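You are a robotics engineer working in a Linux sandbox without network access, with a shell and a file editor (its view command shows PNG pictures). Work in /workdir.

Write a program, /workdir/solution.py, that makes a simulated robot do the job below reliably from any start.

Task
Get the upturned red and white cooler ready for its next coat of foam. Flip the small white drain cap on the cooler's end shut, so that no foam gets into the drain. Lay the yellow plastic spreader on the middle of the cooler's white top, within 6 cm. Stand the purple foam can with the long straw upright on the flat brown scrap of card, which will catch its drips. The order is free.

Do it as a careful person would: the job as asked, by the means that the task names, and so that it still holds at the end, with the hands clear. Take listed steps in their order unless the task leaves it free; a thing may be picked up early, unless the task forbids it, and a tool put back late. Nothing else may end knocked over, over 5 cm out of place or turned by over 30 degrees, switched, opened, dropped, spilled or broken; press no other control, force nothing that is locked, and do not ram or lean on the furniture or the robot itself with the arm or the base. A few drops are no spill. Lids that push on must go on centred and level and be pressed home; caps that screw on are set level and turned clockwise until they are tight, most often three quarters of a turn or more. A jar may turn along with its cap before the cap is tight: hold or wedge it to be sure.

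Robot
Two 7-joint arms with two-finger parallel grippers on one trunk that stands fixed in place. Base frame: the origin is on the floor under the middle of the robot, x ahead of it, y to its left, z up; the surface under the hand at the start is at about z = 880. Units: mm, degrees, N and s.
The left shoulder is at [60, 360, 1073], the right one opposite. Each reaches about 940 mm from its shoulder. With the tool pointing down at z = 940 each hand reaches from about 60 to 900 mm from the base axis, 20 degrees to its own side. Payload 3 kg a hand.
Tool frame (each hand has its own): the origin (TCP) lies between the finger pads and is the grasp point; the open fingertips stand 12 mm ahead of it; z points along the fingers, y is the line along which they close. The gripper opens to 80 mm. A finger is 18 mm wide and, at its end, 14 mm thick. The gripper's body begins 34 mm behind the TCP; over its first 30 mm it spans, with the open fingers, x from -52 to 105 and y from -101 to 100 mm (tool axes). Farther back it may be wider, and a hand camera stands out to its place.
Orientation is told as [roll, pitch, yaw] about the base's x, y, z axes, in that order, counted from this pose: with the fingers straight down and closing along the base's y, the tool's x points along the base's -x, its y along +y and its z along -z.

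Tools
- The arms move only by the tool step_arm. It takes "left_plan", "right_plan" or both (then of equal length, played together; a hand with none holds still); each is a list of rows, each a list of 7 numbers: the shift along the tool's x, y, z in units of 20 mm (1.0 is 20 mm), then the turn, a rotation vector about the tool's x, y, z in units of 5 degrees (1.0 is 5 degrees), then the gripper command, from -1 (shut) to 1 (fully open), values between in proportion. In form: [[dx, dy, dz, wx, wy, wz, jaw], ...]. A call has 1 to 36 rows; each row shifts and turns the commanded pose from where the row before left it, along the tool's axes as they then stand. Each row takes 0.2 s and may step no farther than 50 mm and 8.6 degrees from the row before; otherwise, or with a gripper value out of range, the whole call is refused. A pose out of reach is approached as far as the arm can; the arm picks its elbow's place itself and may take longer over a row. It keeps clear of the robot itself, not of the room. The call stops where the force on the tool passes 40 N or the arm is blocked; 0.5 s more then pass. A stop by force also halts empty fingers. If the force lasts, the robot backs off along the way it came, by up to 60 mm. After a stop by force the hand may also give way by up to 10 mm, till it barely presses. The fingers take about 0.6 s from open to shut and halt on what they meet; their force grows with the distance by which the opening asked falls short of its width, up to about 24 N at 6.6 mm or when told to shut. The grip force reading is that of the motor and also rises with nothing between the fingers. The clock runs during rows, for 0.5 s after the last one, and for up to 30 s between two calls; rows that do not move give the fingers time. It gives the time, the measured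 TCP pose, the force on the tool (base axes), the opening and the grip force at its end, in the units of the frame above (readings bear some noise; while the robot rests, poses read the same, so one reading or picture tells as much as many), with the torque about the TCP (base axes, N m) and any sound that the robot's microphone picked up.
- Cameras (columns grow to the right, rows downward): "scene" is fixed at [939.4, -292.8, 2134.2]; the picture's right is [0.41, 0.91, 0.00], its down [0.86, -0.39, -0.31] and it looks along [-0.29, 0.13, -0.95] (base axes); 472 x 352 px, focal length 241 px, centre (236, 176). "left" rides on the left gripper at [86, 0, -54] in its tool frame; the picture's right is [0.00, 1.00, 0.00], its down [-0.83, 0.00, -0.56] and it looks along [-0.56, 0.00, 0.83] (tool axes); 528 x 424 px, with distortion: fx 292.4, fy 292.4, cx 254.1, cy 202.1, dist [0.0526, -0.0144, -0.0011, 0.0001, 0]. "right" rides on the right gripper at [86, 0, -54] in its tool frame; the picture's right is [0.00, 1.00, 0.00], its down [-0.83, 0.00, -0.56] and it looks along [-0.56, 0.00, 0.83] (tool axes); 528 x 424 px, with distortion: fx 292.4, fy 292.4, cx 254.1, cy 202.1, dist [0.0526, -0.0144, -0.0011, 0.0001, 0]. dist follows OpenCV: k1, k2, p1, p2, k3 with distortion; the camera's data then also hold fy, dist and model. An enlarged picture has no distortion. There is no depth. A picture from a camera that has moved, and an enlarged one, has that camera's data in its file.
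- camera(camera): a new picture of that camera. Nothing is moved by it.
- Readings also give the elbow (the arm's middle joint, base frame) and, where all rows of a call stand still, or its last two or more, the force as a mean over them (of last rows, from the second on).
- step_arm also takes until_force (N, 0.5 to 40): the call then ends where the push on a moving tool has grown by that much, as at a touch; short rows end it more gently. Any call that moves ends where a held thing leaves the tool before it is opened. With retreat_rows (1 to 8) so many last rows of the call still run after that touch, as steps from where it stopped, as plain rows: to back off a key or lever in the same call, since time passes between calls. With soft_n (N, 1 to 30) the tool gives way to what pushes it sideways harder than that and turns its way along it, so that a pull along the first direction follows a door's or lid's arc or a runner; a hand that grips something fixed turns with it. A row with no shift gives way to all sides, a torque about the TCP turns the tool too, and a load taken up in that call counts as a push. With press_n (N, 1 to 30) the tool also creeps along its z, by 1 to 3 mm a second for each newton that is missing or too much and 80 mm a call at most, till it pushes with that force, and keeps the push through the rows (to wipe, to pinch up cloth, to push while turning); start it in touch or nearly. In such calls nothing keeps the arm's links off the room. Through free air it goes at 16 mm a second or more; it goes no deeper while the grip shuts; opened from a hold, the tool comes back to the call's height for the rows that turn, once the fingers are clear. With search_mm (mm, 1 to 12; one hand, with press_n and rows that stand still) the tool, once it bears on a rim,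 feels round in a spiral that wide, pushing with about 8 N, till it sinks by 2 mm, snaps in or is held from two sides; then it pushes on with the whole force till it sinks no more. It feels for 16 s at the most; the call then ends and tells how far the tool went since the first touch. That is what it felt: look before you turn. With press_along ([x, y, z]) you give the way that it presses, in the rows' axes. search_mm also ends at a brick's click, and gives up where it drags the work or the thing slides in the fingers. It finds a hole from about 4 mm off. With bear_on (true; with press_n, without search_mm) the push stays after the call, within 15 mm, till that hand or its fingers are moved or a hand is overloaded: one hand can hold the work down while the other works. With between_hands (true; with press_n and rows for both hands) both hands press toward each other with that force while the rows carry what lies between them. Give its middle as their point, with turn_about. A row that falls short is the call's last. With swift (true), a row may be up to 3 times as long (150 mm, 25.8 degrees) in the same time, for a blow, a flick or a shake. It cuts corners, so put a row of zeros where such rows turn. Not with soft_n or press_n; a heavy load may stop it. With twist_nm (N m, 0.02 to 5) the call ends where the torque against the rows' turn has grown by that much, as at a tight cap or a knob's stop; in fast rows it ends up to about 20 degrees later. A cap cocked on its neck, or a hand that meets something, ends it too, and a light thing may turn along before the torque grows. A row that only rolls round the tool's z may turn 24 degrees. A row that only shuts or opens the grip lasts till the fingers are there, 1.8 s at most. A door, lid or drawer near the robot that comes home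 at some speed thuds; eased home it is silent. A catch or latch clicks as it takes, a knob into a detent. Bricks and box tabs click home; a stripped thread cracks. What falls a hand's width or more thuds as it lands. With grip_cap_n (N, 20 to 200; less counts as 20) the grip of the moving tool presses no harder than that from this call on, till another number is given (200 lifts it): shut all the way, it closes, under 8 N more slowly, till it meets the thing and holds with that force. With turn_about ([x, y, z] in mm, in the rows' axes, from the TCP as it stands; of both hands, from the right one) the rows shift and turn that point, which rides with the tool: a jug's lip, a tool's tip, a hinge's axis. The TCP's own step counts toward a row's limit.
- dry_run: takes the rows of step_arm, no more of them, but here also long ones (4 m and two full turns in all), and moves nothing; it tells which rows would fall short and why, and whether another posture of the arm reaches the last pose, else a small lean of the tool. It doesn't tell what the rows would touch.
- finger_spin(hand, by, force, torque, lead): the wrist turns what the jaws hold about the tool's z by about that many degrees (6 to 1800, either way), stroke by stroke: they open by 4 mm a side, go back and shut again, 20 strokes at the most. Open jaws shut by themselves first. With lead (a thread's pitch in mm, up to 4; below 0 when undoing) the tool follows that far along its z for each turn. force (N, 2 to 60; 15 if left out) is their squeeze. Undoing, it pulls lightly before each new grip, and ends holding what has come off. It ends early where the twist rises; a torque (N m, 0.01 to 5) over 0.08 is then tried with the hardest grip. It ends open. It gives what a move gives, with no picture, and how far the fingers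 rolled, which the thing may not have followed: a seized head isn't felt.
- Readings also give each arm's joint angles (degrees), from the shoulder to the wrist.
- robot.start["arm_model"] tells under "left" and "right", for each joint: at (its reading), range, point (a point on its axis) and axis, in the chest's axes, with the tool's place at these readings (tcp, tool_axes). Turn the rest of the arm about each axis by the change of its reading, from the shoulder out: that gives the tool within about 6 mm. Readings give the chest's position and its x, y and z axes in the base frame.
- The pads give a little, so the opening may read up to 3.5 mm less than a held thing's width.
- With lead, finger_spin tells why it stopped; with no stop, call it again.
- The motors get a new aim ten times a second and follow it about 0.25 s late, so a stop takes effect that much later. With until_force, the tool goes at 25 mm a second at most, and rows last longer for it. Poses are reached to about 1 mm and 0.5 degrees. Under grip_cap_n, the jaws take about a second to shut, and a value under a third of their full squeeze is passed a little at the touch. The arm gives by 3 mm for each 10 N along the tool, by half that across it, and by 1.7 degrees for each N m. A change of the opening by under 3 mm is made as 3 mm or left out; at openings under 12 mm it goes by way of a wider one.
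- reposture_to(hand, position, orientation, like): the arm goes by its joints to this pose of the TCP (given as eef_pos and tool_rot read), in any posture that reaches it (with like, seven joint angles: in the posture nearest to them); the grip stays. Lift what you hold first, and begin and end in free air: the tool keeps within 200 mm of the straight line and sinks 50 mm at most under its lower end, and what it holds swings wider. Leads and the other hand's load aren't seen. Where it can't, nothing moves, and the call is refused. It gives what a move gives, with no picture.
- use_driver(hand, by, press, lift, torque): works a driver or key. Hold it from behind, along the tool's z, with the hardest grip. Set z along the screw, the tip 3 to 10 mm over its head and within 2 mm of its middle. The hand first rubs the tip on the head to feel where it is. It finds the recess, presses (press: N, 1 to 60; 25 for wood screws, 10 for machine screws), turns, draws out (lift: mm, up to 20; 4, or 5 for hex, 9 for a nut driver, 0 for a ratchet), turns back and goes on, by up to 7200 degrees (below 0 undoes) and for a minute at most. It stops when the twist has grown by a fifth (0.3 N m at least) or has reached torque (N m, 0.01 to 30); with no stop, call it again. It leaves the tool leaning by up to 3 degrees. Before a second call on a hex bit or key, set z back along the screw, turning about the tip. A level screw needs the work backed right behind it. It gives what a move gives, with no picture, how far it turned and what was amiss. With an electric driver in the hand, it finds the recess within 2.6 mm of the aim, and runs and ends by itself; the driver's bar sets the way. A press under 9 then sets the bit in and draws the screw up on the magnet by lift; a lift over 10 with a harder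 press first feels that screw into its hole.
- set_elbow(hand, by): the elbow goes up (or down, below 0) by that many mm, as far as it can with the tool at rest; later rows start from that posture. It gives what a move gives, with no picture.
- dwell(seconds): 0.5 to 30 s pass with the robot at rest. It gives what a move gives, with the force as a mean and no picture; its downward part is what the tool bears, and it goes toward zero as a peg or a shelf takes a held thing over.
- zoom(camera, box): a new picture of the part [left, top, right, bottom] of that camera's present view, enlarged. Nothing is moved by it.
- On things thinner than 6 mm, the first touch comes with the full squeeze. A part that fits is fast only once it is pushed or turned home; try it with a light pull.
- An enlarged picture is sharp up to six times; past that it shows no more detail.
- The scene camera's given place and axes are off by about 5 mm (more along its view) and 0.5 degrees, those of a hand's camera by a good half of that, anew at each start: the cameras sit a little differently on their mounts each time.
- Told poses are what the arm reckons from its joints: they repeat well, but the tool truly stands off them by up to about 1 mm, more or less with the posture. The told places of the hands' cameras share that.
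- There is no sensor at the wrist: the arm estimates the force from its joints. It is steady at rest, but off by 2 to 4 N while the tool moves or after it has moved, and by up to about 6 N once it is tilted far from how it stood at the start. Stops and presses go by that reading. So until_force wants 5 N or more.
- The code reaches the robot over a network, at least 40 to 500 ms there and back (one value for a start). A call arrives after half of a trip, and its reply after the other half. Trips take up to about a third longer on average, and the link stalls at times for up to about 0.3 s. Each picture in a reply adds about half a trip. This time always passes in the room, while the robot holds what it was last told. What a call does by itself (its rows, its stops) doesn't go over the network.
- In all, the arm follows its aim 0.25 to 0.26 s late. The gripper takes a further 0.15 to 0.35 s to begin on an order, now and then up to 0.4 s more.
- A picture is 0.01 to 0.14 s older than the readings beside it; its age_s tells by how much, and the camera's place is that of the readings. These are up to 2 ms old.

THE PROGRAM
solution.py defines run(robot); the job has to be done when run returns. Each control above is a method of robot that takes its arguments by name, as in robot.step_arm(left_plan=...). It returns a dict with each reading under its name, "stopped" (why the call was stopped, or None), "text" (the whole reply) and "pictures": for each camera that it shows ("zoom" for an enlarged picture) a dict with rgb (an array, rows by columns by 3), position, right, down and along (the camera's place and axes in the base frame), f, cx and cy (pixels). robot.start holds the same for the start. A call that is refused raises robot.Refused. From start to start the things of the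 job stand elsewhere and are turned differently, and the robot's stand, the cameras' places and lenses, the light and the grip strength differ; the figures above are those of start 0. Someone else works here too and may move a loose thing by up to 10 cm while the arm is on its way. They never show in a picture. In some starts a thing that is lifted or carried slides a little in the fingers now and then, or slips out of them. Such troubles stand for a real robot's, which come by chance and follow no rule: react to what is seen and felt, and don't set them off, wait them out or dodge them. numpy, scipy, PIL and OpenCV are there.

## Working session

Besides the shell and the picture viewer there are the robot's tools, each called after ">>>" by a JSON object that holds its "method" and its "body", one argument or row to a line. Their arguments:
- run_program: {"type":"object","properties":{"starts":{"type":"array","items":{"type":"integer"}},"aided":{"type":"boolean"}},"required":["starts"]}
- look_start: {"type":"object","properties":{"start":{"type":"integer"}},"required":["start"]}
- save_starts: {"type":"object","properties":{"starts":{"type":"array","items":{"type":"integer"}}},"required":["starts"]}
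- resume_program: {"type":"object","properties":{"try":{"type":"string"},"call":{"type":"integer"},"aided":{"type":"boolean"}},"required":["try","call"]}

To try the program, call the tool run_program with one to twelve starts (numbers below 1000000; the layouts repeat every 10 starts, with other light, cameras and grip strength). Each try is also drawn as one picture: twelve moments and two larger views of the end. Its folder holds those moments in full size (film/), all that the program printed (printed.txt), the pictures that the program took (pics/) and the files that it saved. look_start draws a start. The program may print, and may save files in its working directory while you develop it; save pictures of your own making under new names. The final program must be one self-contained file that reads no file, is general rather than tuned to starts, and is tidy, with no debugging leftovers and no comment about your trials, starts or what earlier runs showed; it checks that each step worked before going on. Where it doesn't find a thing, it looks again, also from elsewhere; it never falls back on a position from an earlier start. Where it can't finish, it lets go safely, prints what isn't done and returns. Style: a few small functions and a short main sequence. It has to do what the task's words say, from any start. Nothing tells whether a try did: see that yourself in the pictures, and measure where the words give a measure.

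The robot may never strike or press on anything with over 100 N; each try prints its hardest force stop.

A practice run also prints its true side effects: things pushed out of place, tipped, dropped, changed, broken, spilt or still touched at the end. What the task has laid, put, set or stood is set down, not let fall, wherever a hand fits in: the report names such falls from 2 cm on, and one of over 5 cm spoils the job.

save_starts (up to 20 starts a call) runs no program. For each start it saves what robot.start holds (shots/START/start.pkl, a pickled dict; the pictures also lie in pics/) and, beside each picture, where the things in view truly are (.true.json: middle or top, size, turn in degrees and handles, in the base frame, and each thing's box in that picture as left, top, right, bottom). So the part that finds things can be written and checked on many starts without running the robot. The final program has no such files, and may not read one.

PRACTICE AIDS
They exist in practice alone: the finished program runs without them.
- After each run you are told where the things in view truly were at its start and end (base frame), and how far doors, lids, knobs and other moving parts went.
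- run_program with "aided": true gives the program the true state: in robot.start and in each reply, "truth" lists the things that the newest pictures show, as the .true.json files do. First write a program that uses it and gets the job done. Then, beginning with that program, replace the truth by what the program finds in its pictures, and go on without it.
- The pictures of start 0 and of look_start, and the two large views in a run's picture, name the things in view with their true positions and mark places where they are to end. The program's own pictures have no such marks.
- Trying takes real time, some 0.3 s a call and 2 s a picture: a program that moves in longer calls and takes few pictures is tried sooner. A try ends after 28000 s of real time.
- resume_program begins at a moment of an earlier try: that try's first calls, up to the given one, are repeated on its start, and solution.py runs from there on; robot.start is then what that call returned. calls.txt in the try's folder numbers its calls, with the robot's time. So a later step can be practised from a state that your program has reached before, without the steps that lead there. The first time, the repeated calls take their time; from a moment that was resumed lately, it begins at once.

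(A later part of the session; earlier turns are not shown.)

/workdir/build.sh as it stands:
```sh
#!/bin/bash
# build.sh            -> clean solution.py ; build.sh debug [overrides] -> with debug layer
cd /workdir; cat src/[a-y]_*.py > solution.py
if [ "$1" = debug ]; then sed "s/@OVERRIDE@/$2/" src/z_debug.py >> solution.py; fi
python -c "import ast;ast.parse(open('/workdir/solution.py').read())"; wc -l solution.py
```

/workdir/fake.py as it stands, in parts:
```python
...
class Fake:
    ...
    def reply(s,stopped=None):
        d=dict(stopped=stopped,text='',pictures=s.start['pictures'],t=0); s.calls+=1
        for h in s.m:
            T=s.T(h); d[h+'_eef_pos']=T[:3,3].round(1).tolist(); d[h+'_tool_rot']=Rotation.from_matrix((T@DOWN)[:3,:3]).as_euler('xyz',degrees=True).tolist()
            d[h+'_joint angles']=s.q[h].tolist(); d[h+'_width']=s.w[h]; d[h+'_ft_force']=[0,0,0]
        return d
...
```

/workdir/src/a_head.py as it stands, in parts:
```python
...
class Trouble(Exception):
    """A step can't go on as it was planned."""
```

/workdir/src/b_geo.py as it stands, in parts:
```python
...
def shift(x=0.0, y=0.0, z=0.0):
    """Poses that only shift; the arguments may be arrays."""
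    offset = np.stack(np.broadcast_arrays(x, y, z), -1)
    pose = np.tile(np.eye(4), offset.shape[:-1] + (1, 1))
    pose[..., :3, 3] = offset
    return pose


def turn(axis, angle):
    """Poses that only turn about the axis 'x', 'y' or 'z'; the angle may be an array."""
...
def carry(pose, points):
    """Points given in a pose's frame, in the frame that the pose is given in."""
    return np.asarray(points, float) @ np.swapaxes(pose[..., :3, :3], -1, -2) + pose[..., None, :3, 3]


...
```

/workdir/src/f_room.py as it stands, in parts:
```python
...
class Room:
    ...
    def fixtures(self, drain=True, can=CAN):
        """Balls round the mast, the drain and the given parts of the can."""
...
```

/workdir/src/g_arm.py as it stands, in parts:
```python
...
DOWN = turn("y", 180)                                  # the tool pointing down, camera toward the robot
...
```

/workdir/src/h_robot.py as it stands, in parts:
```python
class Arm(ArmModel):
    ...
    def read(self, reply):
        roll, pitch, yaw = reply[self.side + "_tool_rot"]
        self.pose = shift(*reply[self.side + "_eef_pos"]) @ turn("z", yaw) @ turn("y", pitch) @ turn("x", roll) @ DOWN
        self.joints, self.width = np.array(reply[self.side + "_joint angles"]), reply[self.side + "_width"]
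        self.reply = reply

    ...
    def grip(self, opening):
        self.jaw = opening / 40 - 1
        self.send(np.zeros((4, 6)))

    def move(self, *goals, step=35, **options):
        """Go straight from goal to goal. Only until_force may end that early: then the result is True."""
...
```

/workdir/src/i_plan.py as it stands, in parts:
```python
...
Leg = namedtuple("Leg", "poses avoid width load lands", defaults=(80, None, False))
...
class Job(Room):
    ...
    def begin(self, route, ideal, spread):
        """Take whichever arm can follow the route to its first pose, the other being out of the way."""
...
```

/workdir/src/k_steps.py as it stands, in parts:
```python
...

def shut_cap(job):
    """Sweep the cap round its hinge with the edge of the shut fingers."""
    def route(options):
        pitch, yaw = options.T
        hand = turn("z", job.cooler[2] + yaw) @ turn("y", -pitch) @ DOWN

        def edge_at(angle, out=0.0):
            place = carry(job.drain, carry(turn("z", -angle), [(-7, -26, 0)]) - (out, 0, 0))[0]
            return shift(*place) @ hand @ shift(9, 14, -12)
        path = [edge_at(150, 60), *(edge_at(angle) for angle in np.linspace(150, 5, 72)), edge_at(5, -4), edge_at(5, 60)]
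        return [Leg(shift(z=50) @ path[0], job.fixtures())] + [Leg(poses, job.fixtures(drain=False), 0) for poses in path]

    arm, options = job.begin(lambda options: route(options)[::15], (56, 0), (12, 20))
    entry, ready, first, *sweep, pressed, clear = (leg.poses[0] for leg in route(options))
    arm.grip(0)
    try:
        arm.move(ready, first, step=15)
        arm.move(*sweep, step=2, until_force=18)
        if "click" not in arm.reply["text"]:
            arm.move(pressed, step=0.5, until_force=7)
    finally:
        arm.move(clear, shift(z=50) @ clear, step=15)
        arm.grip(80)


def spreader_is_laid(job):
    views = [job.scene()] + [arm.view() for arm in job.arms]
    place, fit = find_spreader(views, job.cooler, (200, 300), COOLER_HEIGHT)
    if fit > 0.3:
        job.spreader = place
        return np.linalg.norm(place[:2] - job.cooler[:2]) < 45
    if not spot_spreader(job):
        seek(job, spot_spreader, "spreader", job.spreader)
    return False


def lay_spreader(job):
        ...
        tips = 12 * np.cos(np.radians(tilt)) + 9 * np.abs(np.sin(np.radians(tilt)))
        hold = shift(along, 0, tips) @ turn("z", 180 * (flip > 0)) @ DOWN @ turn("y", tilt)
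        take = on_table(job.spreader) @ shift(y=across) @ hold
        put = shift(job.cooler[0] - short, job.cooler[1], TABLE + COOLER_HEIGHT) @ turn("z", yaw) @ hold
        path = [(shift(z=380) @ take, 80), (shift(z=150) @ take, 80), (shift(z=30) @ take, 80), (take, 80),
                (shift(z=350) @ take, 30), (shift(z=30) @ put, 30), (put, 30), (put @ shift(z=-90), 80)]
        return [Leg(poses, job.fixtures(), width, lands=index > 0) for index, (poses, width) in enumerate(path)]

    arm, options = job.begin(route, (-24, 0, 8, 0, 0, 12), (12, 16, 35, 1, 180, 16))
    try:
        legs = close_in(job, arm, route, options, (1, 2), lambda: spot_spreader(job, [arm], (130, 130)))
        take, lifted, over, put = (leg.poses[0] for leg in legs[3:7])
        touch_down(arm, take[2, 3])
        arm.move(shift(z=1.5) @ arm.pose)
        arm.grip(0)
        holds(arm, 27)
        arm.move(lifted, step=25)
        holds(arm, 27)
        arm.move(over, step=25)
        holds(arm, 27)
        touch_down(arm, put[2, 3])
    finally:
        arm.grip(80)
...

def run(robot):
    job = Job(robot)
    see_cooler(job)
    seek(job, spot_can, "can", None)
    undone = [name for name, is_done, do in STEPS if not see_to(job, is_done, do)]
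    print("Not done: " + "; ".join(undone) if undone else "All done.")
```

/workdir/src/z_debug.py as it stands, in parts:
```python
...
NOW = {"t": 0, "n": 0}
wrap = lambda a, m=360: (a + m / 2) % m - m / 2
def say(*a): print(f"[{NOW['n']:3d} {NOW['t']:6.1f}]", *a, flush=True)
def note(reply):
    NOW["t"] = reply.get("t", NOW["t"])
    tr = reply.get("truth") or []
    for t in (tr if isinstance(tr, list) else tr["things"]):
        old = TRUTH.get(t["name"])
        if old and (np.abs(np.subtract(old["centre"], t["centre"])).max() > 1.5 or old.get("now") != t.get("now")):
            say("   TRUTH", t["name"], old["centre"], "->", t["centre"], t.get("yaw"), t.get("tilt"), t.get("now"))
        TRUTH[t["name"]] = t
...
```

>>> {"method": "run_program", "body": {
  "starts": [0,3],
  "aided": true
}}

```text
start 0: the program ran to its end; ended at 170 s after 96 calls; force stops 0; side effects: none; picture: runs/008_start0/film.png
truly, at the start (base frame, mm): drain cap middle [562.0, 84.0, 1132.0], turned to 132.0 degrees (shut 0.0, open 140.0); plastic spreader middle [521.0, -327.0, 884.0], turned 120.0 degrees; steel-belted cooler middle [819.0, -115.0, 1052.0], turned 106.0 degrees; expanding foam can middle [629.0, 290.0, 987.0], turned 8.0 degrees; scrap card middle [530.0, 237.0, 881.0], turned -81.0 degrees; straw tip middle [539.0, 278.0, 1218.0], slid to 0.0 (shut 0.0, open 8.0)
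truly, at the end (base frame, mm): drain cap middle [577.0, 65.0, 1130.0], turned to -0.0 degrees (shut 0.0, open 140.0); plastic spreader middle [826.0, -108.0, 1198.0], turned -151.0 degrees; steel-belted cooler middle [820.0, -114.0, 1052.0], turned 106.0 degrees; expanding foam can middle [529.0, 238.0, 989.0], turned 4.0 degrees; scrap card middle [530.0, 237.0, 881.0], turned -81.0 degrees; straw tip middle [439.0, 233.0, 1221.0], slid to 0.0 (shut 0.0, open 8.0); foam trigger middle [511.0, 237.0, 1135.0], slid to -0.0 (shut 0.0, open 4.0)
truly, parts that move: drain cap turns from 0 (shut) to 140 (open) degrees: 132 at the start, -0 to 132 on the way, -0 at the end; straw tip slides from 0 (shut) to 8 (open) mm: 0 at the start, 0 to 0 on the way, 0 at the end; foam trigger slides from 0 (shut) to 4 (open) mm: -0 at the start, -0 to -0 on the way, -0 at the end; cleaner spray bottle trigger turns from 0 (shut) to 20 (open) degrees: -0 at the start, -0 to -0 on the way, -0 at the end; drain end carrying handle turns from 0 (shut) to 168 (open) degrees: -0 at the start, -0 to -0 on the way, -0 at the end; cooler lid turns from 0 (shut) to 100 (open) degrees: -0 at the start, -0 to -0 on the way, -0 at the end; plain end carrying handle turns from 0 (shut) to 168 (open) degrees: -0 at the start, -0 to -0 on the way, -0 at the end
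1.1] find_can 2 [633.  284.1] fit 0.25 err [ 4.  -5.9] 0.3s
[ 77  141.1] find_straw 2 -172.0 fit 1.60 err [0.] 0.0s
[ 78  145.1] step r [521.5, 220.5, 1030.4] F [-0.5, 1.2, 3.8] w 79.8 rows 11 
[ 80  145.1] find_can 2 [629.6 288.8] fit 0.40 err [ 0.6 -1.2] 0.3s
[ 80  145.1] find_straw 2 -180.0 fit 1.00 err [-8.] 0.0s
[ 81  147.3] step r [583.6, 259.2, 1029.9] F [-0.2, 0.8, 2.5] w 79.8 rows 3 
[ 83  147.3] find_can 2 [630.1 289.1] fit 0.37 err [ 1.1 -0.9] 0.2s
[ 83  147.3] find_straw 2 -180.0 fit 1.00 err [-8.] 0.0s
[ 84  149.8] step r [625.2, 287.4, 1029.8] F [-1.4, 0.5, 3.0] w 79.8 rows 5 
[ 85  151.8]    TRUTH foam trigger [611.0, 288.0, 1133.0] -> [609.0, 289.0, 1133.0] None None -0.0
[ 85  151.8]    TRUTH straw tip [539.0, 278.0, 1218.0] -> [536.0, 280.0, 1218.0] None None 0.0
[ 85  151.8] step r [624.8, 287.2, 1030.5] F [0.1, -0.5, 5.6] w 65.9 rows 4 
[ 86  155.1]    TRUTH expanding foam can [628.0, 291.0, 987.0] -> [530.0, 238.0, 1005.0] 4.0 0 None
[ 86  155.1]    TRUTH foam trigger [609.0, 289.0, 1133.0] -> [512.0, 237.0, 1151.0] None None -0.0
[ 86  155.1]    TRUTH straw tip [536.0, 280.0, 1218.0] -> [440.0, 232.0, 1236.0] None None 0.0
[ 86  155.1] step r [526.3, 234.9, 1054.1] F [0.3, 2.2, -1.0] w 65.7 rows 13 
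[ 87  158.0]    TRUTH expanding foam can [530.0, 238.0, 1005.0] -> [529.0, 239.0, 989.0] 4.0 0 None
[ 87  158.0]    TRUTH foam trigger [512.0, 237.0, 1151.0] -> [511.0, 237.0, 1135.0] None None -0.0
[ 87  158.0]    TRUTH straw tip [440.0, 232.0, 1236.0] -> [439.0, 233.0, 1221.0] None None 0.0
[ 87  158.0] step r [525.8, 235.1, 1038.4] F [0.4, 2.6, 1.1] w 65.7 rows 16 stopped in row 11 (right hand): the force on the tool changed by as mu
[ 88  159.2] step r [525.7, 235.1, 1038.4] F [0.5, 2.6, 1.4] w 65.7 rows 8 stopped in row 3 (right hand): the force on the tool changed by as muc
[ 89  161.1] step r [525.7, 235.1, 1038.3] F [0.3, 2.2, 4.1] w 79.8 rows 4 
[ 90  163.5] step r [413.8, 180.5, 1038.3] F [1.3, 2.3, 2.5] w 79.8 rows 9 
[ 91  165.8] step r [414.8, 179.6, 1298.9] F [1.2, 1.7, 1.3] w 79.8 rows 8 
[ 91  165.8] plan Job.look_at right [[ 14.8  46.3 481.2 116. ]] [  52.3  -23.9    8.5  139.4  -86.5    8.7 -128.9] room [30.] 1.2s
[ 92  168.6] repo r [267.7, 129.4, 1208.2] F [1.1, 0.5, 3.1] w 79.8 dq 1 
[ 94  168.6] find_can 2 [534.2 236.1] fit 0.30 err [ 5.2 -1.9] 0.4s
[ 94  168.6] find_straw 2 -175.0 fit 1.48 err [1.] 0.0s
[ 96  168.6] find_card 2 [705.3 175.3   4.5] fit 0.42 err [175.3 -61.7  85.5] 0.9s
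All done.
[ 96  168.6] real 113

start 3: the program ran to its end; ended at 181 s after 81 calls; force stops 0; side effects: none; picture: runs/008_start3/film.png
truly, at the start (base frame, mm): drain cap middle [512.0, 234.0, 1132.0], turned to 132.0 degrees (shut 0.0, open 140.0); plastic spreader middle [474.0, -145.0, 884.0], turned -46.0 degrees; steel-belted cooler middle [769.0, 35.0, 1052.0], turned 106.0 degrees; expanding foam can middle [451.0, 404.0, 987.0], turned 73.0 degrees; scrap card middle [491.0, 221.0, 881.0], turned -67.0 degrees; straw tip middle [425.0, 317.0, 1218.0], slid to 0.0 (shut 0.0, open 8.0); foam trigger middle [446.0, 387.0, 1133.0], slid to -0.0 (shut 0.0, open 4.0)
truly, at the end (base frame, mm): drain cap middle [526.0, 214.0, 1130.0], turned to -0.0 degrees (shut 0.0, open 140.0); plastic spreader middle [751.0, 30.0, 1198.0], turned 25.0 degrees; steel-belted cooler middle [769.0, 36.0, 1052.0], turned 106.0 degrees; expanding foam can middle [490.0, 220.0, 989.0], turned 63.0 degrees; scrap card middle [491.0, 221.0, 881.0], turned -67.0 degrees; straw tip middle [449.0, 140.0, 1221.0], slid to 0.0 (shut 0.0, open 8.0); foam trigger middle [482.0, 204.0, 1135.0], slid to -0.0 (shut 0.0, open 4.0)
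truly, parts that move: drain cap turns from 0 (shut) to 140 (open) degrees: 132 at the start, -0 to 140 on the way, -0 at the end; straw tip slides from 0 (shut) to 8 (open) mm: 0 at the start, 0 to 0 on the way, 0 at the end; foam trigger slides from 0 (shut) to 4 (open) mm: -0 at the start, -0 to -0 on the way, -0 at the end; drain end carrying handle turns from 0 (shut) to 168 (open) degrees: -0 at the start, -0 to -0 on the way, -0 at the end; cooler lid turns from 0 (shut) to 100 (open) degrees: -0 at the start, -0 to -0 on the way, -0 at the end
 2.5s
[ 59  138.0] repo r [266.1, 295.0, 1265.9] F [-1.8, -0.4, 1.2] w 80.0 dq 9 
[ 60  140.1] repo r [357.8, 322.5, 1289.1] F [-2.6, -1.7, 1.2] w 80.0 dq 1 
[ 62  140.1] find_can 2 [450.8 402.9] fit 0.34 err [-0.2 -1.1] 0.3s
[ 62  140.1] find_straw 2 -108.0 fit 1.57 err [-1.] 0.0s
[ 63  145.6] step r [356.6, 322.1, 1031.4] F [-2.4, 0.0, 2.0] w 80.0 rows 11 
[ 65  145.6] find_can 2 [449.6 401.7] fit 0.46 err [-1.4 -2.3] 0.3s
[ 65  145.6] find_straw 2 -109.0 fit 0.68 err [-2.] 0.0s
[ 66  149.2] step r [410.1, 367.2, 1029.7] F [-2.6, 0.3, 2.7] w 80.0 rows 3 
[ 68  149.2] find_can 2 [450.4 402.3] fit 0.42 err [-0.6 -1.7] 0.3s
[ 68  149.2] find_straw 2 -109.0 fit 0.67 err [-2.] 0.0s
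[ 69  153.2] step r [447.7, 400.4, 1030.1] F [-2.9, 0.6, 1.9] w 80.0 rows 5 
[ 70  155.4] step r [447.2, 400.7, 1030.1] F [-2.8, 0.8, 1.6] w 66.0 rows 4 
[ 71  160.2]    TRUTH expanding foam can [451.0, 404.0, 987.0] -> [491.0, 220.0, 1012.0] 63.0 0 None
[ 71  160.2]    TRUTH foam trigger [446.0, 386.0, 1133.0] -> [484.0, 204.0, 1158.0] None None -0.0
[ 71  160.2]    TRUTH straw tip [425.0, 317.0, 1218.0] -> [452.0, 140.0, 1243.0] None None 0.0
[ 71  160.2] step r [487.1, 218.1, 1055.5] F [-3.8, 1.7, -2.2] w 66.0 rows 19 
[ 72  164.2]    TRUTH expanding foam can [491.0, 220.0, 1012.0] -> [491.0, 220.0, 990.0] 63.0 0 None
[ 72  164.2]    TRUTH foam trigger [484.0, 204.0, 1158.0] -> [483.0, 204.0, 1136.0] None None -0.0
[ 72  164.2]    TRUTH straw tip [452.0, 140.0, 1243.0] -> [451.0, 140.0, 1221.0] None None 0.0
[ 72  164.2] step r [486.8, 218.0, 1033.1] F [-2.8, 1.6, -2.3] w 66.0 rows 17 stopped in row 15 (right hand): the force on the tool changed by as mu
[ 73  166.5]    TRUTH straw tip [451.0, 140.0, 1221.0] -> [449.0, 140.0, 1221.0] None None 0.0
[ 73  166.5] step r [486.8, 218.1, 1033.1] F [-3.3, 1.2, 1.0] w 80.0 rows 4 
[ 74  169.1] step r [384.8, 157.1, 1033.0] F [-2.7, 0.3, 1.6] w 80.0 rows 8 
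[ 75  171.7] step r [384.4, 157.2, 1294.5] F [-2.5, 0.0, 0.7] w 80.0 rows 8 
[ 75  171.7] plan Job.look_at right [[ 36.8  44.7 470.4 -44.2]] [ -9.2 -41.3  63.7 113.7   9.4  74.6 -21.3] room [30.] 1.2s
[ 76  175.2] repo r [348.9, 87.4, 1342.1] F [-2.4, 0.2, 0.6] w 80.0 dq 1 
[ 77  177.4] repo r [276.1, 95.2, 1225.5] F [-2.6, -0.4, 1.6] w 80.0 dq 2 
[ 79  177.4] find_can 2 [493.1 220.2] fit 0.41 err [3.1 0.2] 0.3s
[ 79  177.4] find_straw 2 -118.0 fit 0.98 err [-1.] 0.0s
[ 81  177.4] find_card 2 [540.   30.1 -84. ] fit 0.39 err [  49.  -190.9  -17. ] 0.7s
All done.
[ 81  177.4] real 101
```

```bash
cd /workdir; grep -v "straw tip\|foam trigger" runs/008_start0/printed.txt | cut -c1-190; grep -v "straw tip\|foam trigger" runs/008_start3/printed.txt | cut -c1-190 | head -60
```

```text
[  0    0.0] find_cooler 3 [ 820.8 -121.8   15.9] fit 0.16 err [ 0.8 -2.8 -0.1] 0.5s
[  0    0.0] find_cooler 2 [ 821.5 -121.2   15.8] fit 0.21 err [ 1.5 -2.2 -0.2] 0.1s
[  0    0.0] plan Job.park left [[-61.8  41.8 656.3 -11.4]] [ 51.7 -48.3 -51.8  87.1 -24.2 120.8 -56.8] room [30.] 0.8s
[  1    3.6] repo l [347.3, 381.9, 1493.5] F [-1.0, -2.8, -0.5] w 80.0 dq 1 
[  2    5.8] repo l [361.2, 630.7, 1365.2] F [-0.1, -4.0, 0.1] w 80.0 dq 10 
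[  2    5.8] plan Job.look_at right [[ 28.4  46.6 502.4  12.9]] [44.4 12.3 25.9 78.9 -6.4 77.9 51.6] room [30.] 0.8s
[  3    8.2] repo r [321.8, 241.4, 1263.7] F [0.4, -0.9, 0.6] w 80.0 dq 0 
[  5    8.2] find_can 2 [634.2 284.4] fit 0.28 err [ 5.2 -5.6] 0.3s
[  5    8.2] find_straw 2 -172.0 fit 1.55 err [0.] 0.0s
[  5    8.2] plan Job.look_at right [[ 14.9  29.7 188.7 -21.3]] [ 21.3   1.9  30.  102.2 -30.2  63.5  32. ] room [30.] 1.1s
[  6   11.8] repo r [507.0, 75.3, 1210.3] F [0.0, 1.9, 1.4] w 80.0 dq 13 
[  7   11.8] plan Job.look_at right [[  11.    79.5  198.5 -109.1]] [ 35.4  29.2  32.5  62.9 -52.4 104.5 -58.6] room [29.9] 0.8s
[  8   14.7] repo r [517.6, 110.5, 1222.1] F [0.0, 0.8, 0.1] w 80.0 dq 4 
[  9   16.6] repo r [534.4, 110.1, 1230.9] F [-0.2, 1.1, 0.0] w 80.0 dq 1 
[ 10   16.6] find_drain [ 570.7   76.  1135.3] 126.5 fit 0.52 err (array([-3.7, -0.3,  4.6]), np.float64(-5.5))
[ 10   16.6] plan shut_cap right [[55.  -0.3]] [-34.5 -39.   77.4 127.5  21.2  14.6  22.9] room [30.] 1.8s
[ 11   20.9] repo r [434.8, 145.7, 1326.0] F [-0.2, -0.3, 2.3] w 80.0 dq 2 
[ 12   22.9] repo r [485.3, 93.1, 1195.6] F [-0.1, 1.4, 1.6] w 80.0 dq 0 
[ 13   25.2] step r [485.0, 93.2, 1195.6] F [0.0, 1.5, 1.8] w 0.0 rows 4 
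[ 14   27.6] step r [540.6, 110.3, 1131.7] F [-1.0, 0.6, 2.5] w 0.0 rows 9 
[ 15   35.5]    TRUTH drain cap [562.0, 84.0, 1132.0] -> [560.0, 74.0, 1133.0] None None 85.8
[ 15   35.5] step r [530.8, 80.0, 1135.6] F [-0.4, 2.2, 2.3] w 0.0 rows 36 
[ 16   43.1]    TRUTH drain cap [560.0, 74.0, 1133.0] -> [576.0, 65.0, 1130.0] None None -0.0
[ 16   43.1] step r [548.2, 61.5, 1132.7] F [-14.9, 0.0, 6.2] w 0.0 rows 35  heard: click
[ 17   45.4] step r [501.8, 41.3, 1194.4] F [-0.6, 1.5, 1.0] w 0.0 rows 8 
[ 18   47.5] step r [502.2, 41.0, 1194.4] F [-0.9, 1.4, 1.2] w 79.9 rows 4 
[ 18   47.5] plan Job.look_at right [[ 14.6  29.1 187.   42.4]] [-13.3 -17.2  50.4 124.5  39.8  31.6  28.1] room [30.] 0.8s
[ 19   49.6] repo r [514.5, 33.2, 1201.6] F [-0.4, -1.1, 2.1] w 79.9 dq 2 
[ 20   49.6] plan Job.look_at right [[  9.6  82.1 206.6  60.6]] [14.  18.8 18.6 73.4 25.2 86.8 79.4] room [30.] 1.0s
[ 21   52.5] repo r [542.5, 62.4, 1269.5] F [0.1, -0.1, 0.7] w 79.9 dq 4 
[ 22   54.0] repo r [582.8, 42.9, 1245.6] F [1.2, 1.2, 0.8] w 79.9 dq 0 
[ 23   54.0] find_drain [ 576.7   91.7 1122.2] 63.1 fit 0.54 err (array([ 8. , 12.4, -6.1]), np.float64(63.1))
[ 26   54.0] find_spreader 3 [ 616.2 -329.6  118. ] fit 0.24 err [95.2 -2.6 -2. ] 0.6s
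[ 29   54.0] find_spreader 3 [ 520.2 -315.6  118.2] fit 0.27 err [-0.8 11.4 -1.8] 1.0s
[ 29   54.0] plan lay_spreader right [[-23.6   1.8 -16.3  -0.6  27.5  19.4]] [ -40.6  -10.7   31.5   97.7   18.4  101.6 -127.9] room [15.] 4.7s
[ 30   64.1] repo r [598.6, -48.1, 1262.4] F [1.2, 0.4, 1.2] w 79.9 dq 3 
[ 31   66.0] repo r [598.8, -134.2, 1273.3] F [0.2, -0.1, 1.4] w 79.9 dq 7 
[ 32   67.8] repo r [586.2, -214.1, 1278.1] F [1.3, 0.1, 0.7] w 79.9 dq 13 
[ 33   69.6] repo r [562.7, -286.1, 1279.2] F [0.5, 1.9, -0.3] w 79.9 dq 4 
[ 34   71.4] repo r [531.2, -348.8, 1274.3] F [1.0, 2.2, 0.3] w 79.9 dq 7 
[ 35   71.4] find_spreader 1 [ 450.8 -288.5    2.1] fit 0.22 err [ -70.2   38.5 -117.9] 0.1s
[ 36   74.9] step r [531.0, -347.7, 1043.5] F [1.6, 0.2, 0.9] w 79.9 rows 10 
[ 37   74.9] find_spreader 1 [ 520.1 -327.3  119.5] fit 0.86 err [-0.9 -0.3 -0.5] 0.1s
[ 38   77.1] step r [531.1, -348.6, 924.8] F [0.5, 0.3, 1.4] w 79.9 rows 5 
[ 39   77.1] find_spreader 1 [ 521.6 -329.6  120.3] fit 0.59 err [ 0.6 -2.6  0.3] 0.1s
[ 40   81.6] step r [531.6, -349.5, 894.3] F [0.4, -0.1, 1.4] w 79.9 rows 21 stopped in row 17 (right hand): the force on the tool changed by as mu
[ 41   82.5] step r [531.4, -349.7, 895.6] F [0.6, 0.0, 0.9] w 79.9 rows 1 
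[ 42   84.7] step r [531.3, -349.8, 895.6] F [0.5, -0.1, 0.9] w 29.1 rows 4 
[ 43   86.0]    TRUTH plastic spreader [520.0, -327.0, 884.0] -> [521.0, -330.0, 884.0] 118.0 0 None
[ 43   86.0] step r [531.2, -349.3, 972.5] F [0.9, 0.2, 0.3] w 0.0 rows 14 stopped in row 4 (right hand): the held thing left the tool; the comma
[ 44   88.2] step r [531.0, -348.8, 972.9] F [0.8, 0.2, 0.5] w 79.8 rows 4 
[ 45   90.7] step r [530.0, -349.1, 1270.5] F [1.0, 0.5, -0.4] w 79.8 rows 9 
lay_spreader: the right arm didn't get there (stopped in row 4 (right hand): the held thing left the tool; the commanded pose is now the measured one)
[ 48   90.7] find_spreader 3 [ 616.6 -333.3  114.9] fit 0.20 err [95.6 -3.3 -3.1] 0.4s
[ 51   90.7] find_spreader 3 [ 525.7 -328.7  116.4] fit 0.24 err [ 4.7  1.3 -1.6] 1.2s
[ 51   90.7] plan lay_spreader right [[ -20.1   -2.2   25.2   -0.4 -150.6   16. ]] [ -16.6  -23.1   21.9  115.6  -15.    76.  -111.2] room [17.3] 4.9s
[ 52  100.3] repo r [532.2, -346.2, 1274.5] F [0.1, 0.3, -1.1] w 79.8 dq 2 
[ 53  100.3] find_spreader 1 [ 521.2 -328.3  118.2] fit 0.65 err [0.2 1.7 0.2] 0.1s
[ 54  103.6] step r [532.4, -347.2, 1045.6] F [-0.7, 1.1, 1.5] w 79.8 rows 10 
[ 55  103.6] find_spreader 1 [ 520.7 -330.9  118.3] fit 0.91 err [-0.3 -0.9  0.3] 0.1s
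[ 56  105.7] step r [532.0, -346.6, 923.6] F [-0.8, 1.8, 0.8] w 79.8 rows 5 
[ 57  105.7] find_spreader 1 [ 522.5 -334.   118.5] fit 0.64 err [ 1.5 -4.   0.5] 0.1s
[ 58  110.3] step r [532.5, -347.6, 894.8] F [-0.2, 1.1, 0.7] w 79.8 rows 20 stopped in row 17 (right hand): the force on the tool changed by as mu
[ 59  111.1] step r [532.3, -347.5, 896.3] F [-0.3, 1.3, 0.3] w 79.8 rows 1 
[ 60  113.2]    TRUTH plastic spreader [521.0, -330.0, 884.0] -> [534.0, -349.0, 884.0] 118.0 0 None
[ 60  113.2] step r [532.5, -347.1, 897.3] F [-0.4, 1.7, 2.9] w 24.2 rows 4 
[ 61  116.7]    TRUTH plastic spreader [534.0, -349.0, 884.0] -> [533.0, -348.0, 1230.0] 118.0 0 None
[ 61  116.7] step r [531.8, -346.2, 1243.7] F [-0.4, 1.1, -0.7] w 24.1 rows 14 
[ 62  121.5]    TRUTH plastic spreader [533.0, -348.0, 1230.0] -> [826.0, -108.0, 1225.0] -151.0 0 None
[ 62  121.5] step r [824.0, -111.1, 1238.2] F [0.2, -0.4, 0.3] w 24.1 rows 19 
[ 63  125.4]    TRUTH plastic spreader [826.0, -108.0, 1225.0] -> [826.0, -108.0, 1198.0] -151.0 0 None
[ 63  125.4] step r [823.7, -110.7, 1211.6] F [1.1, 0.1, 3.1] w 24.1 rows 20 stopped in row 16 (right hand): the force on the tool changed by as mu
[ 64  127.5] step r [823.7, -110.7, 1211.5] F [1.4, 0.2, 2.2] w 79.8 rows 4 
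[ 65  128.7] step r [791.0, -128.9, 1292.4] F [1.1, 0.4, 2.1] w 79.8 rows 3 
[ 68  128.7] find_spreader 3 [ 825.7 -110.1 -151.4] fit 1.00 err [-0.3 -2.1 -0.4] 0.5s
[ 68  128.7] plan Job.look_at right [[ 20.2  44.6 473.9 107.4]] [  58.3   -5.5  -10.9  122.3  -96.8   -8.4 -138.6] room [30.] 1.0s
[ 69  132.8] repo r [688.7, 74.2, 1316.7] F [0.8, 1.0, 3.2] w 79.8 dq 1 
[ 70  134.9] repo r [379.3, 157.3, 1199.0] F [0.8, -0.7, 4.0] w 79.8 dq 4 
[ 72  134.9] find_can 2 [633.  286.8] fit 0.33 err [ 4.  -3.2] 0.4s
[ 72  134.9] find_straw 2 -171.0 fit 1.54 err [1.] 0.0s
[ 74  134.9] find_card 2 [531.9 237.3 -81.9] fit 0.45 err [ 1.9  0.3 -0.9] 0.6s
[ 74  134.9] plan stand_can right [[ 33.  123.9  -7.1]] [  50.2    9.1    1.3   96.5  -46.7   22.3 -126.3] room [9.4] 2.2s
[ 75  141.1] repo r [520.9, 219.8, 1290.1] F [-0.3, 1.1, 3.0] w 79.8 dq 4 
[ 77  141.1] find_can 2 [633.  284.1] fit 0.25 err [ 4.  -5.9] 0.3s
[ 77  141.1] find_straw 2 -172.0 fit 1.60 err [0.] 0.0s
[ 78  145.1] step r [521.5, 220.5, 1030.4] F [-0.5, 1.2, 3.8] w 79.8 rows 11 
[ 80  145.1] find_can 2 [629.6 288.8] fit 0.40 err [ 0.6 -1.2] 0.3s
[ 80  145.1] find_straw 2 -180.0 fit 1.00 err [-8.] 0.0s
[ 81  147.3] step r [583.6, 259.2, 1029.9] F [-0.2, 0.8, 2.5] w 79.8 rows 3 
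[ 83  147.3] find_can 2 [630.1 289.1] fit 0.37 err [ 1.1 -0.9] 0.2s
[ 83  147.3] find_straw 2 -180.0 fit 1.00 err [-8.] 0.0s
[ 84  149.8] step r [625.2, 287.4, 1029.8] F [-1.4, 0.5, 3.0] w 79.8 rows 5 
[ 85  151.8] step r [624.8, 287.2, 1030.5] F [0.1, -0.5, 5.6] w 65.9 rows 4 
[ 86  155.1]    TRUTH expanding foam can [628.0, 291.0, 987.0] -> [530.0, 238.0, 1005.0] 4.0 0 None
[ 86  155.1] step r [526.3, 234.9, 1054.1] F [0.3, 2.2, -1.0] w 65.7 rows 13 
[ 87  158.0]    TRUTH expanding foam can [530.0, 238.0, 1005.0] -> [529.0, 239.0, 989.0] 4.0 0 None
[ 87  158.0] step r [525.8, 235.1, 1038.4] F [0.4, 2.6, 1.1] w 65.7 rows 16 stopped in row 11 (right hand): the force on the tool changed by as mu
[ 88  159.2] step r [525.7, 235.1, 1038.4] F [0.5, 2.6, 1.4] w 65.7 rows 8 stopped in row 3 (right hand): the force on the tool changed by as muc
[ 89  161.1] step r [525.7, 235.1, 1038.3] F [0.3, 2.2, 4.1] w 79.8 rows 4 
[ 90  163.5] step r [413.8, 180.5, 1038.3] F [1.3, 2.3, 2.5] w 79.8 rows 9 
[ 91  165.8] step r [414.8, 179.6, 1298.9] F [1.2, 1.7, 1.3] w 79.8 rows 8 
[ 91  165.8] plan Job.look_at right [[ 14.8  46.3 481.2 116. ]] [  52.3  -23.9    8.5  139.4  -86.5    8.7 -128.9] room [30.] 1.2s
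[ 92  168.6] repo r [267.7, 129.4, 1208.2] F [1.1, 0.5, 3.1] w 79.8 dq 1 
[ 94  168.6] find_can 2 [534.2 236.1] fit 0.30 err [ 5.2 -1.9] 0.4s
[ 94  168.6] find_straw 2 -175.0 fit 1.48 err [1.] 0.0s
[ 96  168.6] find_card 2 [705.3 175.3   4.5] fit 0.42 err [175.3 -61.7  85.5] 0.9s
All done.
[ 96  168.6] real 113
[  0    0.0] find_cooler 3 [766.4  31.   16. ] fit 0.19 err [-3.6 -0.   0. ] 0.5s
[  0    0.0] find_cooler 2 [767.7  30.2  15.9] fit 0.24 err [-2.3 -0.8 -0.1] 0.1s
[  0    0.0] plan Job.park left [[-65.7  42.2 648.2 -14.4]] [ 49.8 -48.1 -51.8  87.  -23.7 124.  -59.6] room [30.] 1.0s
[  1    3.5] repo l [311.6, 489.4, 1469.8] F [-1.3, 0.5, 0.6] w 80.0 dq 0 
[  2    5.9] repo l [341.2, 634.7, 1361.9] F [0.1, -0.1, 2.6] w 80.0 dq 14 
[  2    5.9] plan Job.look_at right [[ 29.9  43.5 484.5 -11.2]] [ 50.6  14.8  30.1  78.3 -21.1  85.7  42.3] room [30.] 1.0s
[  3    8.9] repo r [263.0, 249.4, 1237.9] F [-1.4, -0.8, 0.8] w 80.0 dq 3 
[  5    8.9] find_can 2 [450.6 402.1] fit 0.40 err [-0.4 -1.9] 0.3s
[  5    8.9] find_straw 2 -108.0 fit 1.37 err [-1.] 0.0s
[  5    8.9] plan Job.look_at right [[ 32.8  27.7 197.  -28.1]] [ 51.4  11.2  11.4  91.6 -35.3  61.9  22.8] room [30.] 0.9s
[  6   13.3] repo r [449.1, 203.4, 1209.9] F [-2.1, 0.0, 1.1] w 80.0 dq 1 
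[  7   13.3] plan Job.look_at right [[ 38.3  80.  198.9 180. ]] [   4.1    5.4   50.9  107.   -30.8   29.4 -143.4] room [30.] 0.8s
[  8   17.0] repo r [459.7, 202.3, 1210.2] F [-2.8, -0.4, 1.4] w 80.0 dq 1 
[  9   19.2] repo r [467.5, 200.3, 1214.6] F [-1.8, -0.8, 1.4] w 80.0 dq 2 
[ 10   21.4] repo r [473.2, 196.7, 1221.0] F [-2.5, 0.7, 1.5] w 80.0 dq 1 
[ 11   23.5] repo r [477.1, 191.8, 1227.4] F [-2.7, 0.1, 1.5] w 80.0 dq 2 
[ 12   23.5] find_drain [ 520.8  226.6 1130.6] 121.5 fit 0.69 err (array([-2.3,  0.2,  0.1]), np.float64(-10.5))
[ 12   23.5] plan shut_cap right [[60.4 20. ]] [-45.9 -38.2  98.5 113.1  44.    6.5  -2.5] room [17.1] 1.5s
[ 13   28.3] repo r [426.0, 204.0, 1314.7] F [-2.5, -0.5, 0.8] w 80.0 dq 4 
[ 14   30.6] repo r [399.9, 230.1, 1304.0] F [-2.0, -0.2, 1.9] w 80.0 dq 2 
[ 15   32.9] repo r [433.1, 236.5, 1194.6] F [-3.1, -0.7, 2.0] w 80.0 dq 1 
[ 16   35.6] step r [432.9, 236.6, 1194.1] F [-2.1, -1.7, 1.0] w 0.0 rows 4 
[ 17   38.3]    TRUTH drain cap [512.0, 234.0, 1132.0] -> [513.0, 236.0, 1131.0] None None 140.0
[ 17   38.3]    TRUTH crumb of old foam [628.0, 507.0, 883.0] -> [685.0, 522.0, 884.0] 110.0 0 None
[ 17   38.3] step r [487.1, 255.2, 1130.5] F [-8.0, 1.2, 1.8] w 0.0 rows 8 
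[ 18   46.5]    TRUTH drain cap [513.0, 236.0, 1131.0] -> [512.0, 221.0, 1133.0] None None 70.9
[ 18   46.5]    TRUTH crumb of old foam [685.0, 522.0, 884.0] -> [628.0, 507.0, 883.0] 160.0 0 None
[ 18   46.5]    TRUTH crumb of old foam [628.0, 507.0, 883.0] -> [685.0, 522.0, 884.0] 110.0 0 None
[ 18   46.5] step r [479.8, 221.7, 1133.5] F [-2.7, -0.7, 2.0] w 0.0 rows 36 
[ 19   54.7]    TRUTH drain cap [512.0, 221.0, 1133.0] -> [526.0, 214.0, 1130.0] None None -0.0
[ 19   54.7]    TRUTH crumb of old foam [685.0, 522.0, 884.0] -> [628.0, 507.0, 883.0] 160.0 0 None
[ 19   54.7]    TRUTH crumb of old foam [628.0, 507.0, 883.0] -> [685.0, 522.0, 884.0] 110.0 0 None
[ 19   54.7] step r [501.1, 199.5, 1130.7] F [-10.0, -4.8, 2.6] w 0.0 rows 36  heard: click
[ 20   57.3] step r [447.0, 187.6, 1194.3] F [-3.2, -0.6, 1.6] w 0.0 rows 8 
[ 21   59.7] step r [447.0, 187.6, 1194.0] F [-3.1, -0.7, 1.5] w 79.4 rows 4 
[ 21   59.7] plan Job.look_at right [[ 19.8  30.3 185.2  61.3]] [-43.5 -30.8  86.3 113.7  75.2  33.8  27.9] room [30.] 0.9s
[ 22   62.6] repo r [469.2, 170.1, 1193.0] F [-1.8, -1.1, 1.3] w 79.4 dq 1 
[ 23   62.6] plan Job.look_at right [[  1.4  81.4 204.8  62.2]] [-92.8 -47.2  96.3  65.7  79.7  98.7  83.8] room [29.] 0.7s
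[ 24   66.2] repo r [507.9, 205.2, 1257.8] F [-1.3, -1.1, 1.6] w 79.4 dq 1 
[ 25   68.2] repo r [526.1, 191.5, 1243.4] F [0.0, -0.1, 1.4] w 79.4 dq 1 
[ 26   68.2] find_drain [ 525.8  226.9 1131.7] 2.4 fit 0.49 err (array([ 1. , -1.5,  2.1]), np.float64(2.4))
[ 29   68.2] find_spreader 3 [ 566.  -133.5  177.7] fit 0.06 err [  92.    11.5 -136.3] 0.6s
[ 32   68.2] find_spreader 3 [ 465.8 -135.9  -47.1] fit 0.35 err [-8.2  9.1 -1.1] 1.2s
[ 32   68.2] plan lay_spreader right [[-22.6   5.8  19.3   0.   28.6  19.8]] [ 40.2 -18.1  -1.4 110.1 -19.7  86.4 -94.1] room [22.8] 3.1s
[ 33   81.0] repo r [418.9, 133.9, 1361.3] F [-0.6, -1.2, 1.4] w 79.4 dq 1 
[ 34   83.2] repo r [380.8, 12.9, 1425.0] F [-1.0, 0.9, 1.3] w 79.4 dq 3 
[ 35   85.5] repo r [414.5, -89.7, 1386.2] F [-0.5, -0.5, 1.5] w 79.4 dq 1 
[ 36   87.7] repo r [462.9, -124.2, 1274.3] F [-0.4, 0.3, -0.7] w 79.4 dq 1 
[ 37   87.7] find_spreader 1 [ 471.  -144.3  -44.7] fit 0.55 err [-3.   0.7  1.3] 0.1s
[ 38   91.8] step r [460.7, -125.0, 1044.7] F [-0.6, -0.4, 0.6] w 79.4 rows 10 
[ 39   91.8] find_spreader 1 [ 472.8 -144.4  -46.3] fit 0.92 err [-1.2  0.6 -0.3] 0.1s
[ 40   94.9] step r [462.0, -124.8, 923.7] F [-1.0, 0.0, 0.7] w 79.4 rows 5 
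[ 41   94.9] find_spreader 1 [ 473.1 -145.6  -46.1] fit 1.00 err [-0.9 -0.6 -0.1] 0.1s
[ 42  100.5] step r [462.8, -125.3, 893.8] F [-1.1, 0.2, 0.3] w 79.4 rows 20 stopped in row 18 (right hand): the force on the tool changed by as mu
[ 43  101.7] step r [462.9, -125.1, 895.1] F [-0.6, 0.5, 0.2] w 79.4 rows 1 
[ 44  104.3]    TRUTH plastic spreader [474.0, -145.0, 884.0] -> [478.0, -142.0, 884.0] -49.0 0 None
[ 44  104.3] step r [462.9, -125.1, 895.1] F [-0.6, 0.5, 0.3] w 28.5 rows 4 
[ 45  108.2]    TRUTH plastic spreader [478.0, -142.0, 884.0] -> [478.0, -142.0, 1234.0] -49.0 0 None
[ 45  108.2] step r [463.7, -124.3, 1245.0] F [-1.5, 0.3, -0.6] w 28.5 rows 14 
[ 46  112.3]    TRUTH plastic spreader [478.0, -142.0, 1234.0] -> [751.0, 29.0, 1227.0] 26.0 0 None
```

View /workdir/runs/008_start0/film.png

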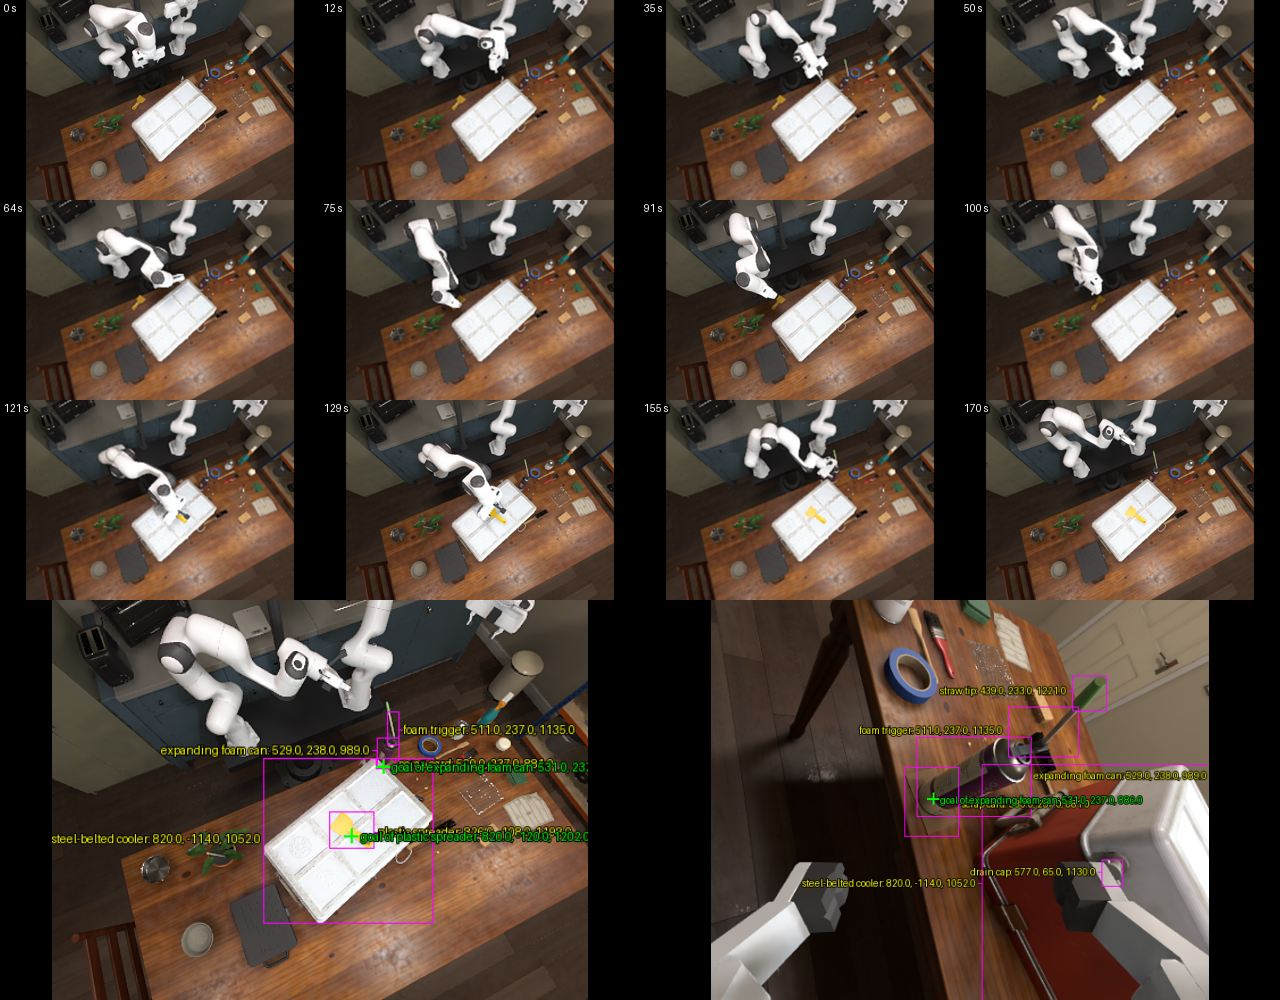

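```bash
cd /workdir; python - <<'EOF'
s=open('src/k_steps.py').read()
i=s.index("def shut_cap"); j=s.index("def spreader_is_laid")
s=s[:i]+'''def shut_cap(job):
    """Sweep the cap round its hinge with the edge of the shut fingers."""
    arc = carry(turn("z", -np.linspace(135, 8, 68)), [(-7, -26, 0)])[:, 0]
    path = np.r_[[(-80, 42, 50), (-70, 42, 0), (-12, 42, 0)], arc, arc[-1] + [(5, 0, 0), (-60, 0, 0), (-60, 0, 50)]]

    def route(options, path=path[[0, 2, 20, 40, -4, -1]]):
        pitch, yaw = options.T
        hand = turn("z", job.cooler[2] + yaw) @ turn("y", -pitch) @ DOWN @ shift(9, 14, -12)
        return [Leg(shift(*place) @ hand, job.fixtures(drain=index == 0), 0 if index else 80)
                for index, place in enumerate(carry(job.drain, path))]

    arm, options = job.begin(route, (56, 0), (12, 20))
    _, ready, beside, *sweep, pressed, clear, above = (leg.poses[0] for leg in route(options, path))
    arm.grip(0)
    try:
        arm.move(ready, beside, step=15)
        arm.move(sweep[0], step=2, until_force=18)
        arm.move(*sweep[1:], step=2.5, until_force=18)
        if "click" not in arm.reply["text"]:
            arm.move(pressed, step=0.5, until_force=7)
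    finally:
        arm.move(clear, above, step=15)
        arm.grip(80)


'''+s[j:]
s=s.replace("(-24, 0, 8, 0, 0, 12), (12, 16, 35, 1, 180, 16)","(-10, 0, 8, 0, 0, 12), (10, 14, 35, 1, 180, 16)")
s=s.replace("        arm.move(shift(z=1.5) @ arm.pose)\n","")
open('src/k_steps.py','w').write(s)
s=open('src/z_debug.py').read()
s=s.replace('''def say(*a): print(f"[{NOW['n']:3d} {NOW['t']:6.1f}]", *a, flush=True)''','''OUT = __import__("sys").stdout if "Fake" in open(__import__("sys").argv[0]).read() else open("log.txt", "w")
def say(*a): print(f"[{NOW['n']:3d} {NOW['t']:6.1f}]", *a, flush=True, file=OUT)''').replace('''"Fake" in open(__import__("sys").argv[0]).read()''','''__import__("sys").argv[0].endswith("fake.py")''')
s=s.replace('''        if old and (''','''        if t["name"] in ("drain cap", "plastic spreader", "steel-belted cooler", "expanding foam can", "scrap card") and old and (''')
s=s.replace('''def run(robot):''','''_trouble = Trouble.__init__
def trouble(s, *a): say("TROUBLE", *a); _trouble(s, *a)
Trouble.__init__ = trouble
def run(robot):''')
open('src/z_debug.py','w').write(s)
EOF
./build.sh debug cooler,drain,spreader,card,can,straw; OMP_NUM_THREADS=1 python fake.py 0 3 | grep -v "repo\|look" | head -20 | cut -c1-150
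```

```text
955 solution.py
===== 3 3 [770.  31.  16.] {'spreader': array([ 474., -145.,  -46.]), 'can': array([451., 404., 253.]), 'card': array([491., 221., -67.])}
[  0    0.0] plan Job.park left [[-65.7  42.2 648.2 -14.4]] [ 49.8 -48.1 -51.8  87.  -23.7 124.  -59.6] room [30.] 0.8s
[ 12    0.0] plan shut_cap right [[59.7 20. ]] [-47.  -41.   98.7 109.9  44.7   9.8  -1. ] room [7.9] 1.2s
[ 17    0.0] step r [428.3, 253.0, 1196.2] F [0, 0, 0] w 0.0 rows 4 
[ 18    0.0] step r [480.0, 267.8, 1131.1] F [0, 0, 0] w 0.0 rows 8 
[ 19    0.0] step r [483.9, 249.5, 1131.6] F [0, 0, 0] w 0.0 rows 10 
[ 20    0.0] step r [479.0, 219.8, 1134.7] F [0, 0, 0] w 0.0 rows 36 
[ 21    0.0] step r [499.8, 204.0, 1130.8] F [0, 0, 0] w 0.0 rows 31 
[ 22    0.0] step r [504.5, 205.3, 1129.7] F [0, 0, 0] w 0.0 rows 11 
[ 23    0.0] step r [455.5, 191.3, 1193.8] F [0, 0, 0] w 0.0 rows 9 
[ 24    0.0] step r [455.5, 191.3, 1193.8] F [0, 0, 0] w 80.0 rows 4 
[ 35    0.0] plan lay_spreader right [[-10.7   3.1  20.4   0.2  30.8  24.9]] [ 41.7 -18.5  -3.5 110.7 -21.5  85.9 -94.5] room [21.8] 3.4s
[ 41    0.0] step r [468.8, -135.1, 1044.4] F [0, 0, 0] w 80.0 rows 10 
[ 43    0.0] step r [468.8, -135.2, 924.4] F [0, 0, 0] w 80.0 rows 5 
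[ 45    0.0] step r [468.8, -135.2, 892.0] F [0, 0, 0] w 80.0 rows 21 touch
[ 46    0.0] step r [468.8, -135.2, 892.0] F [0, 0, 0] w 27 rows 4 
[ 47    0.0] step r [468.8, -135.2, 1244.4] F [0, 0, 0] w 27 rows 15 
[ 48    0.0] step r [735.9, 25.6, 1238.3] F [0, 0, 0] w 27 rows 16 
[ 49    0.0] step r [735.9, 25.6, 1204.4] F [0, 0, 0] w 27 rows 20 touch
[ 50    0.0] step r [735.9, 25.6, 1204.4] F [0, 0, 0] w 80.0 rows 4 sol:900: UserWarning: Gimbal lock detected. Setting third angle to zero since it is not possible to uniquely determine all angles.
```

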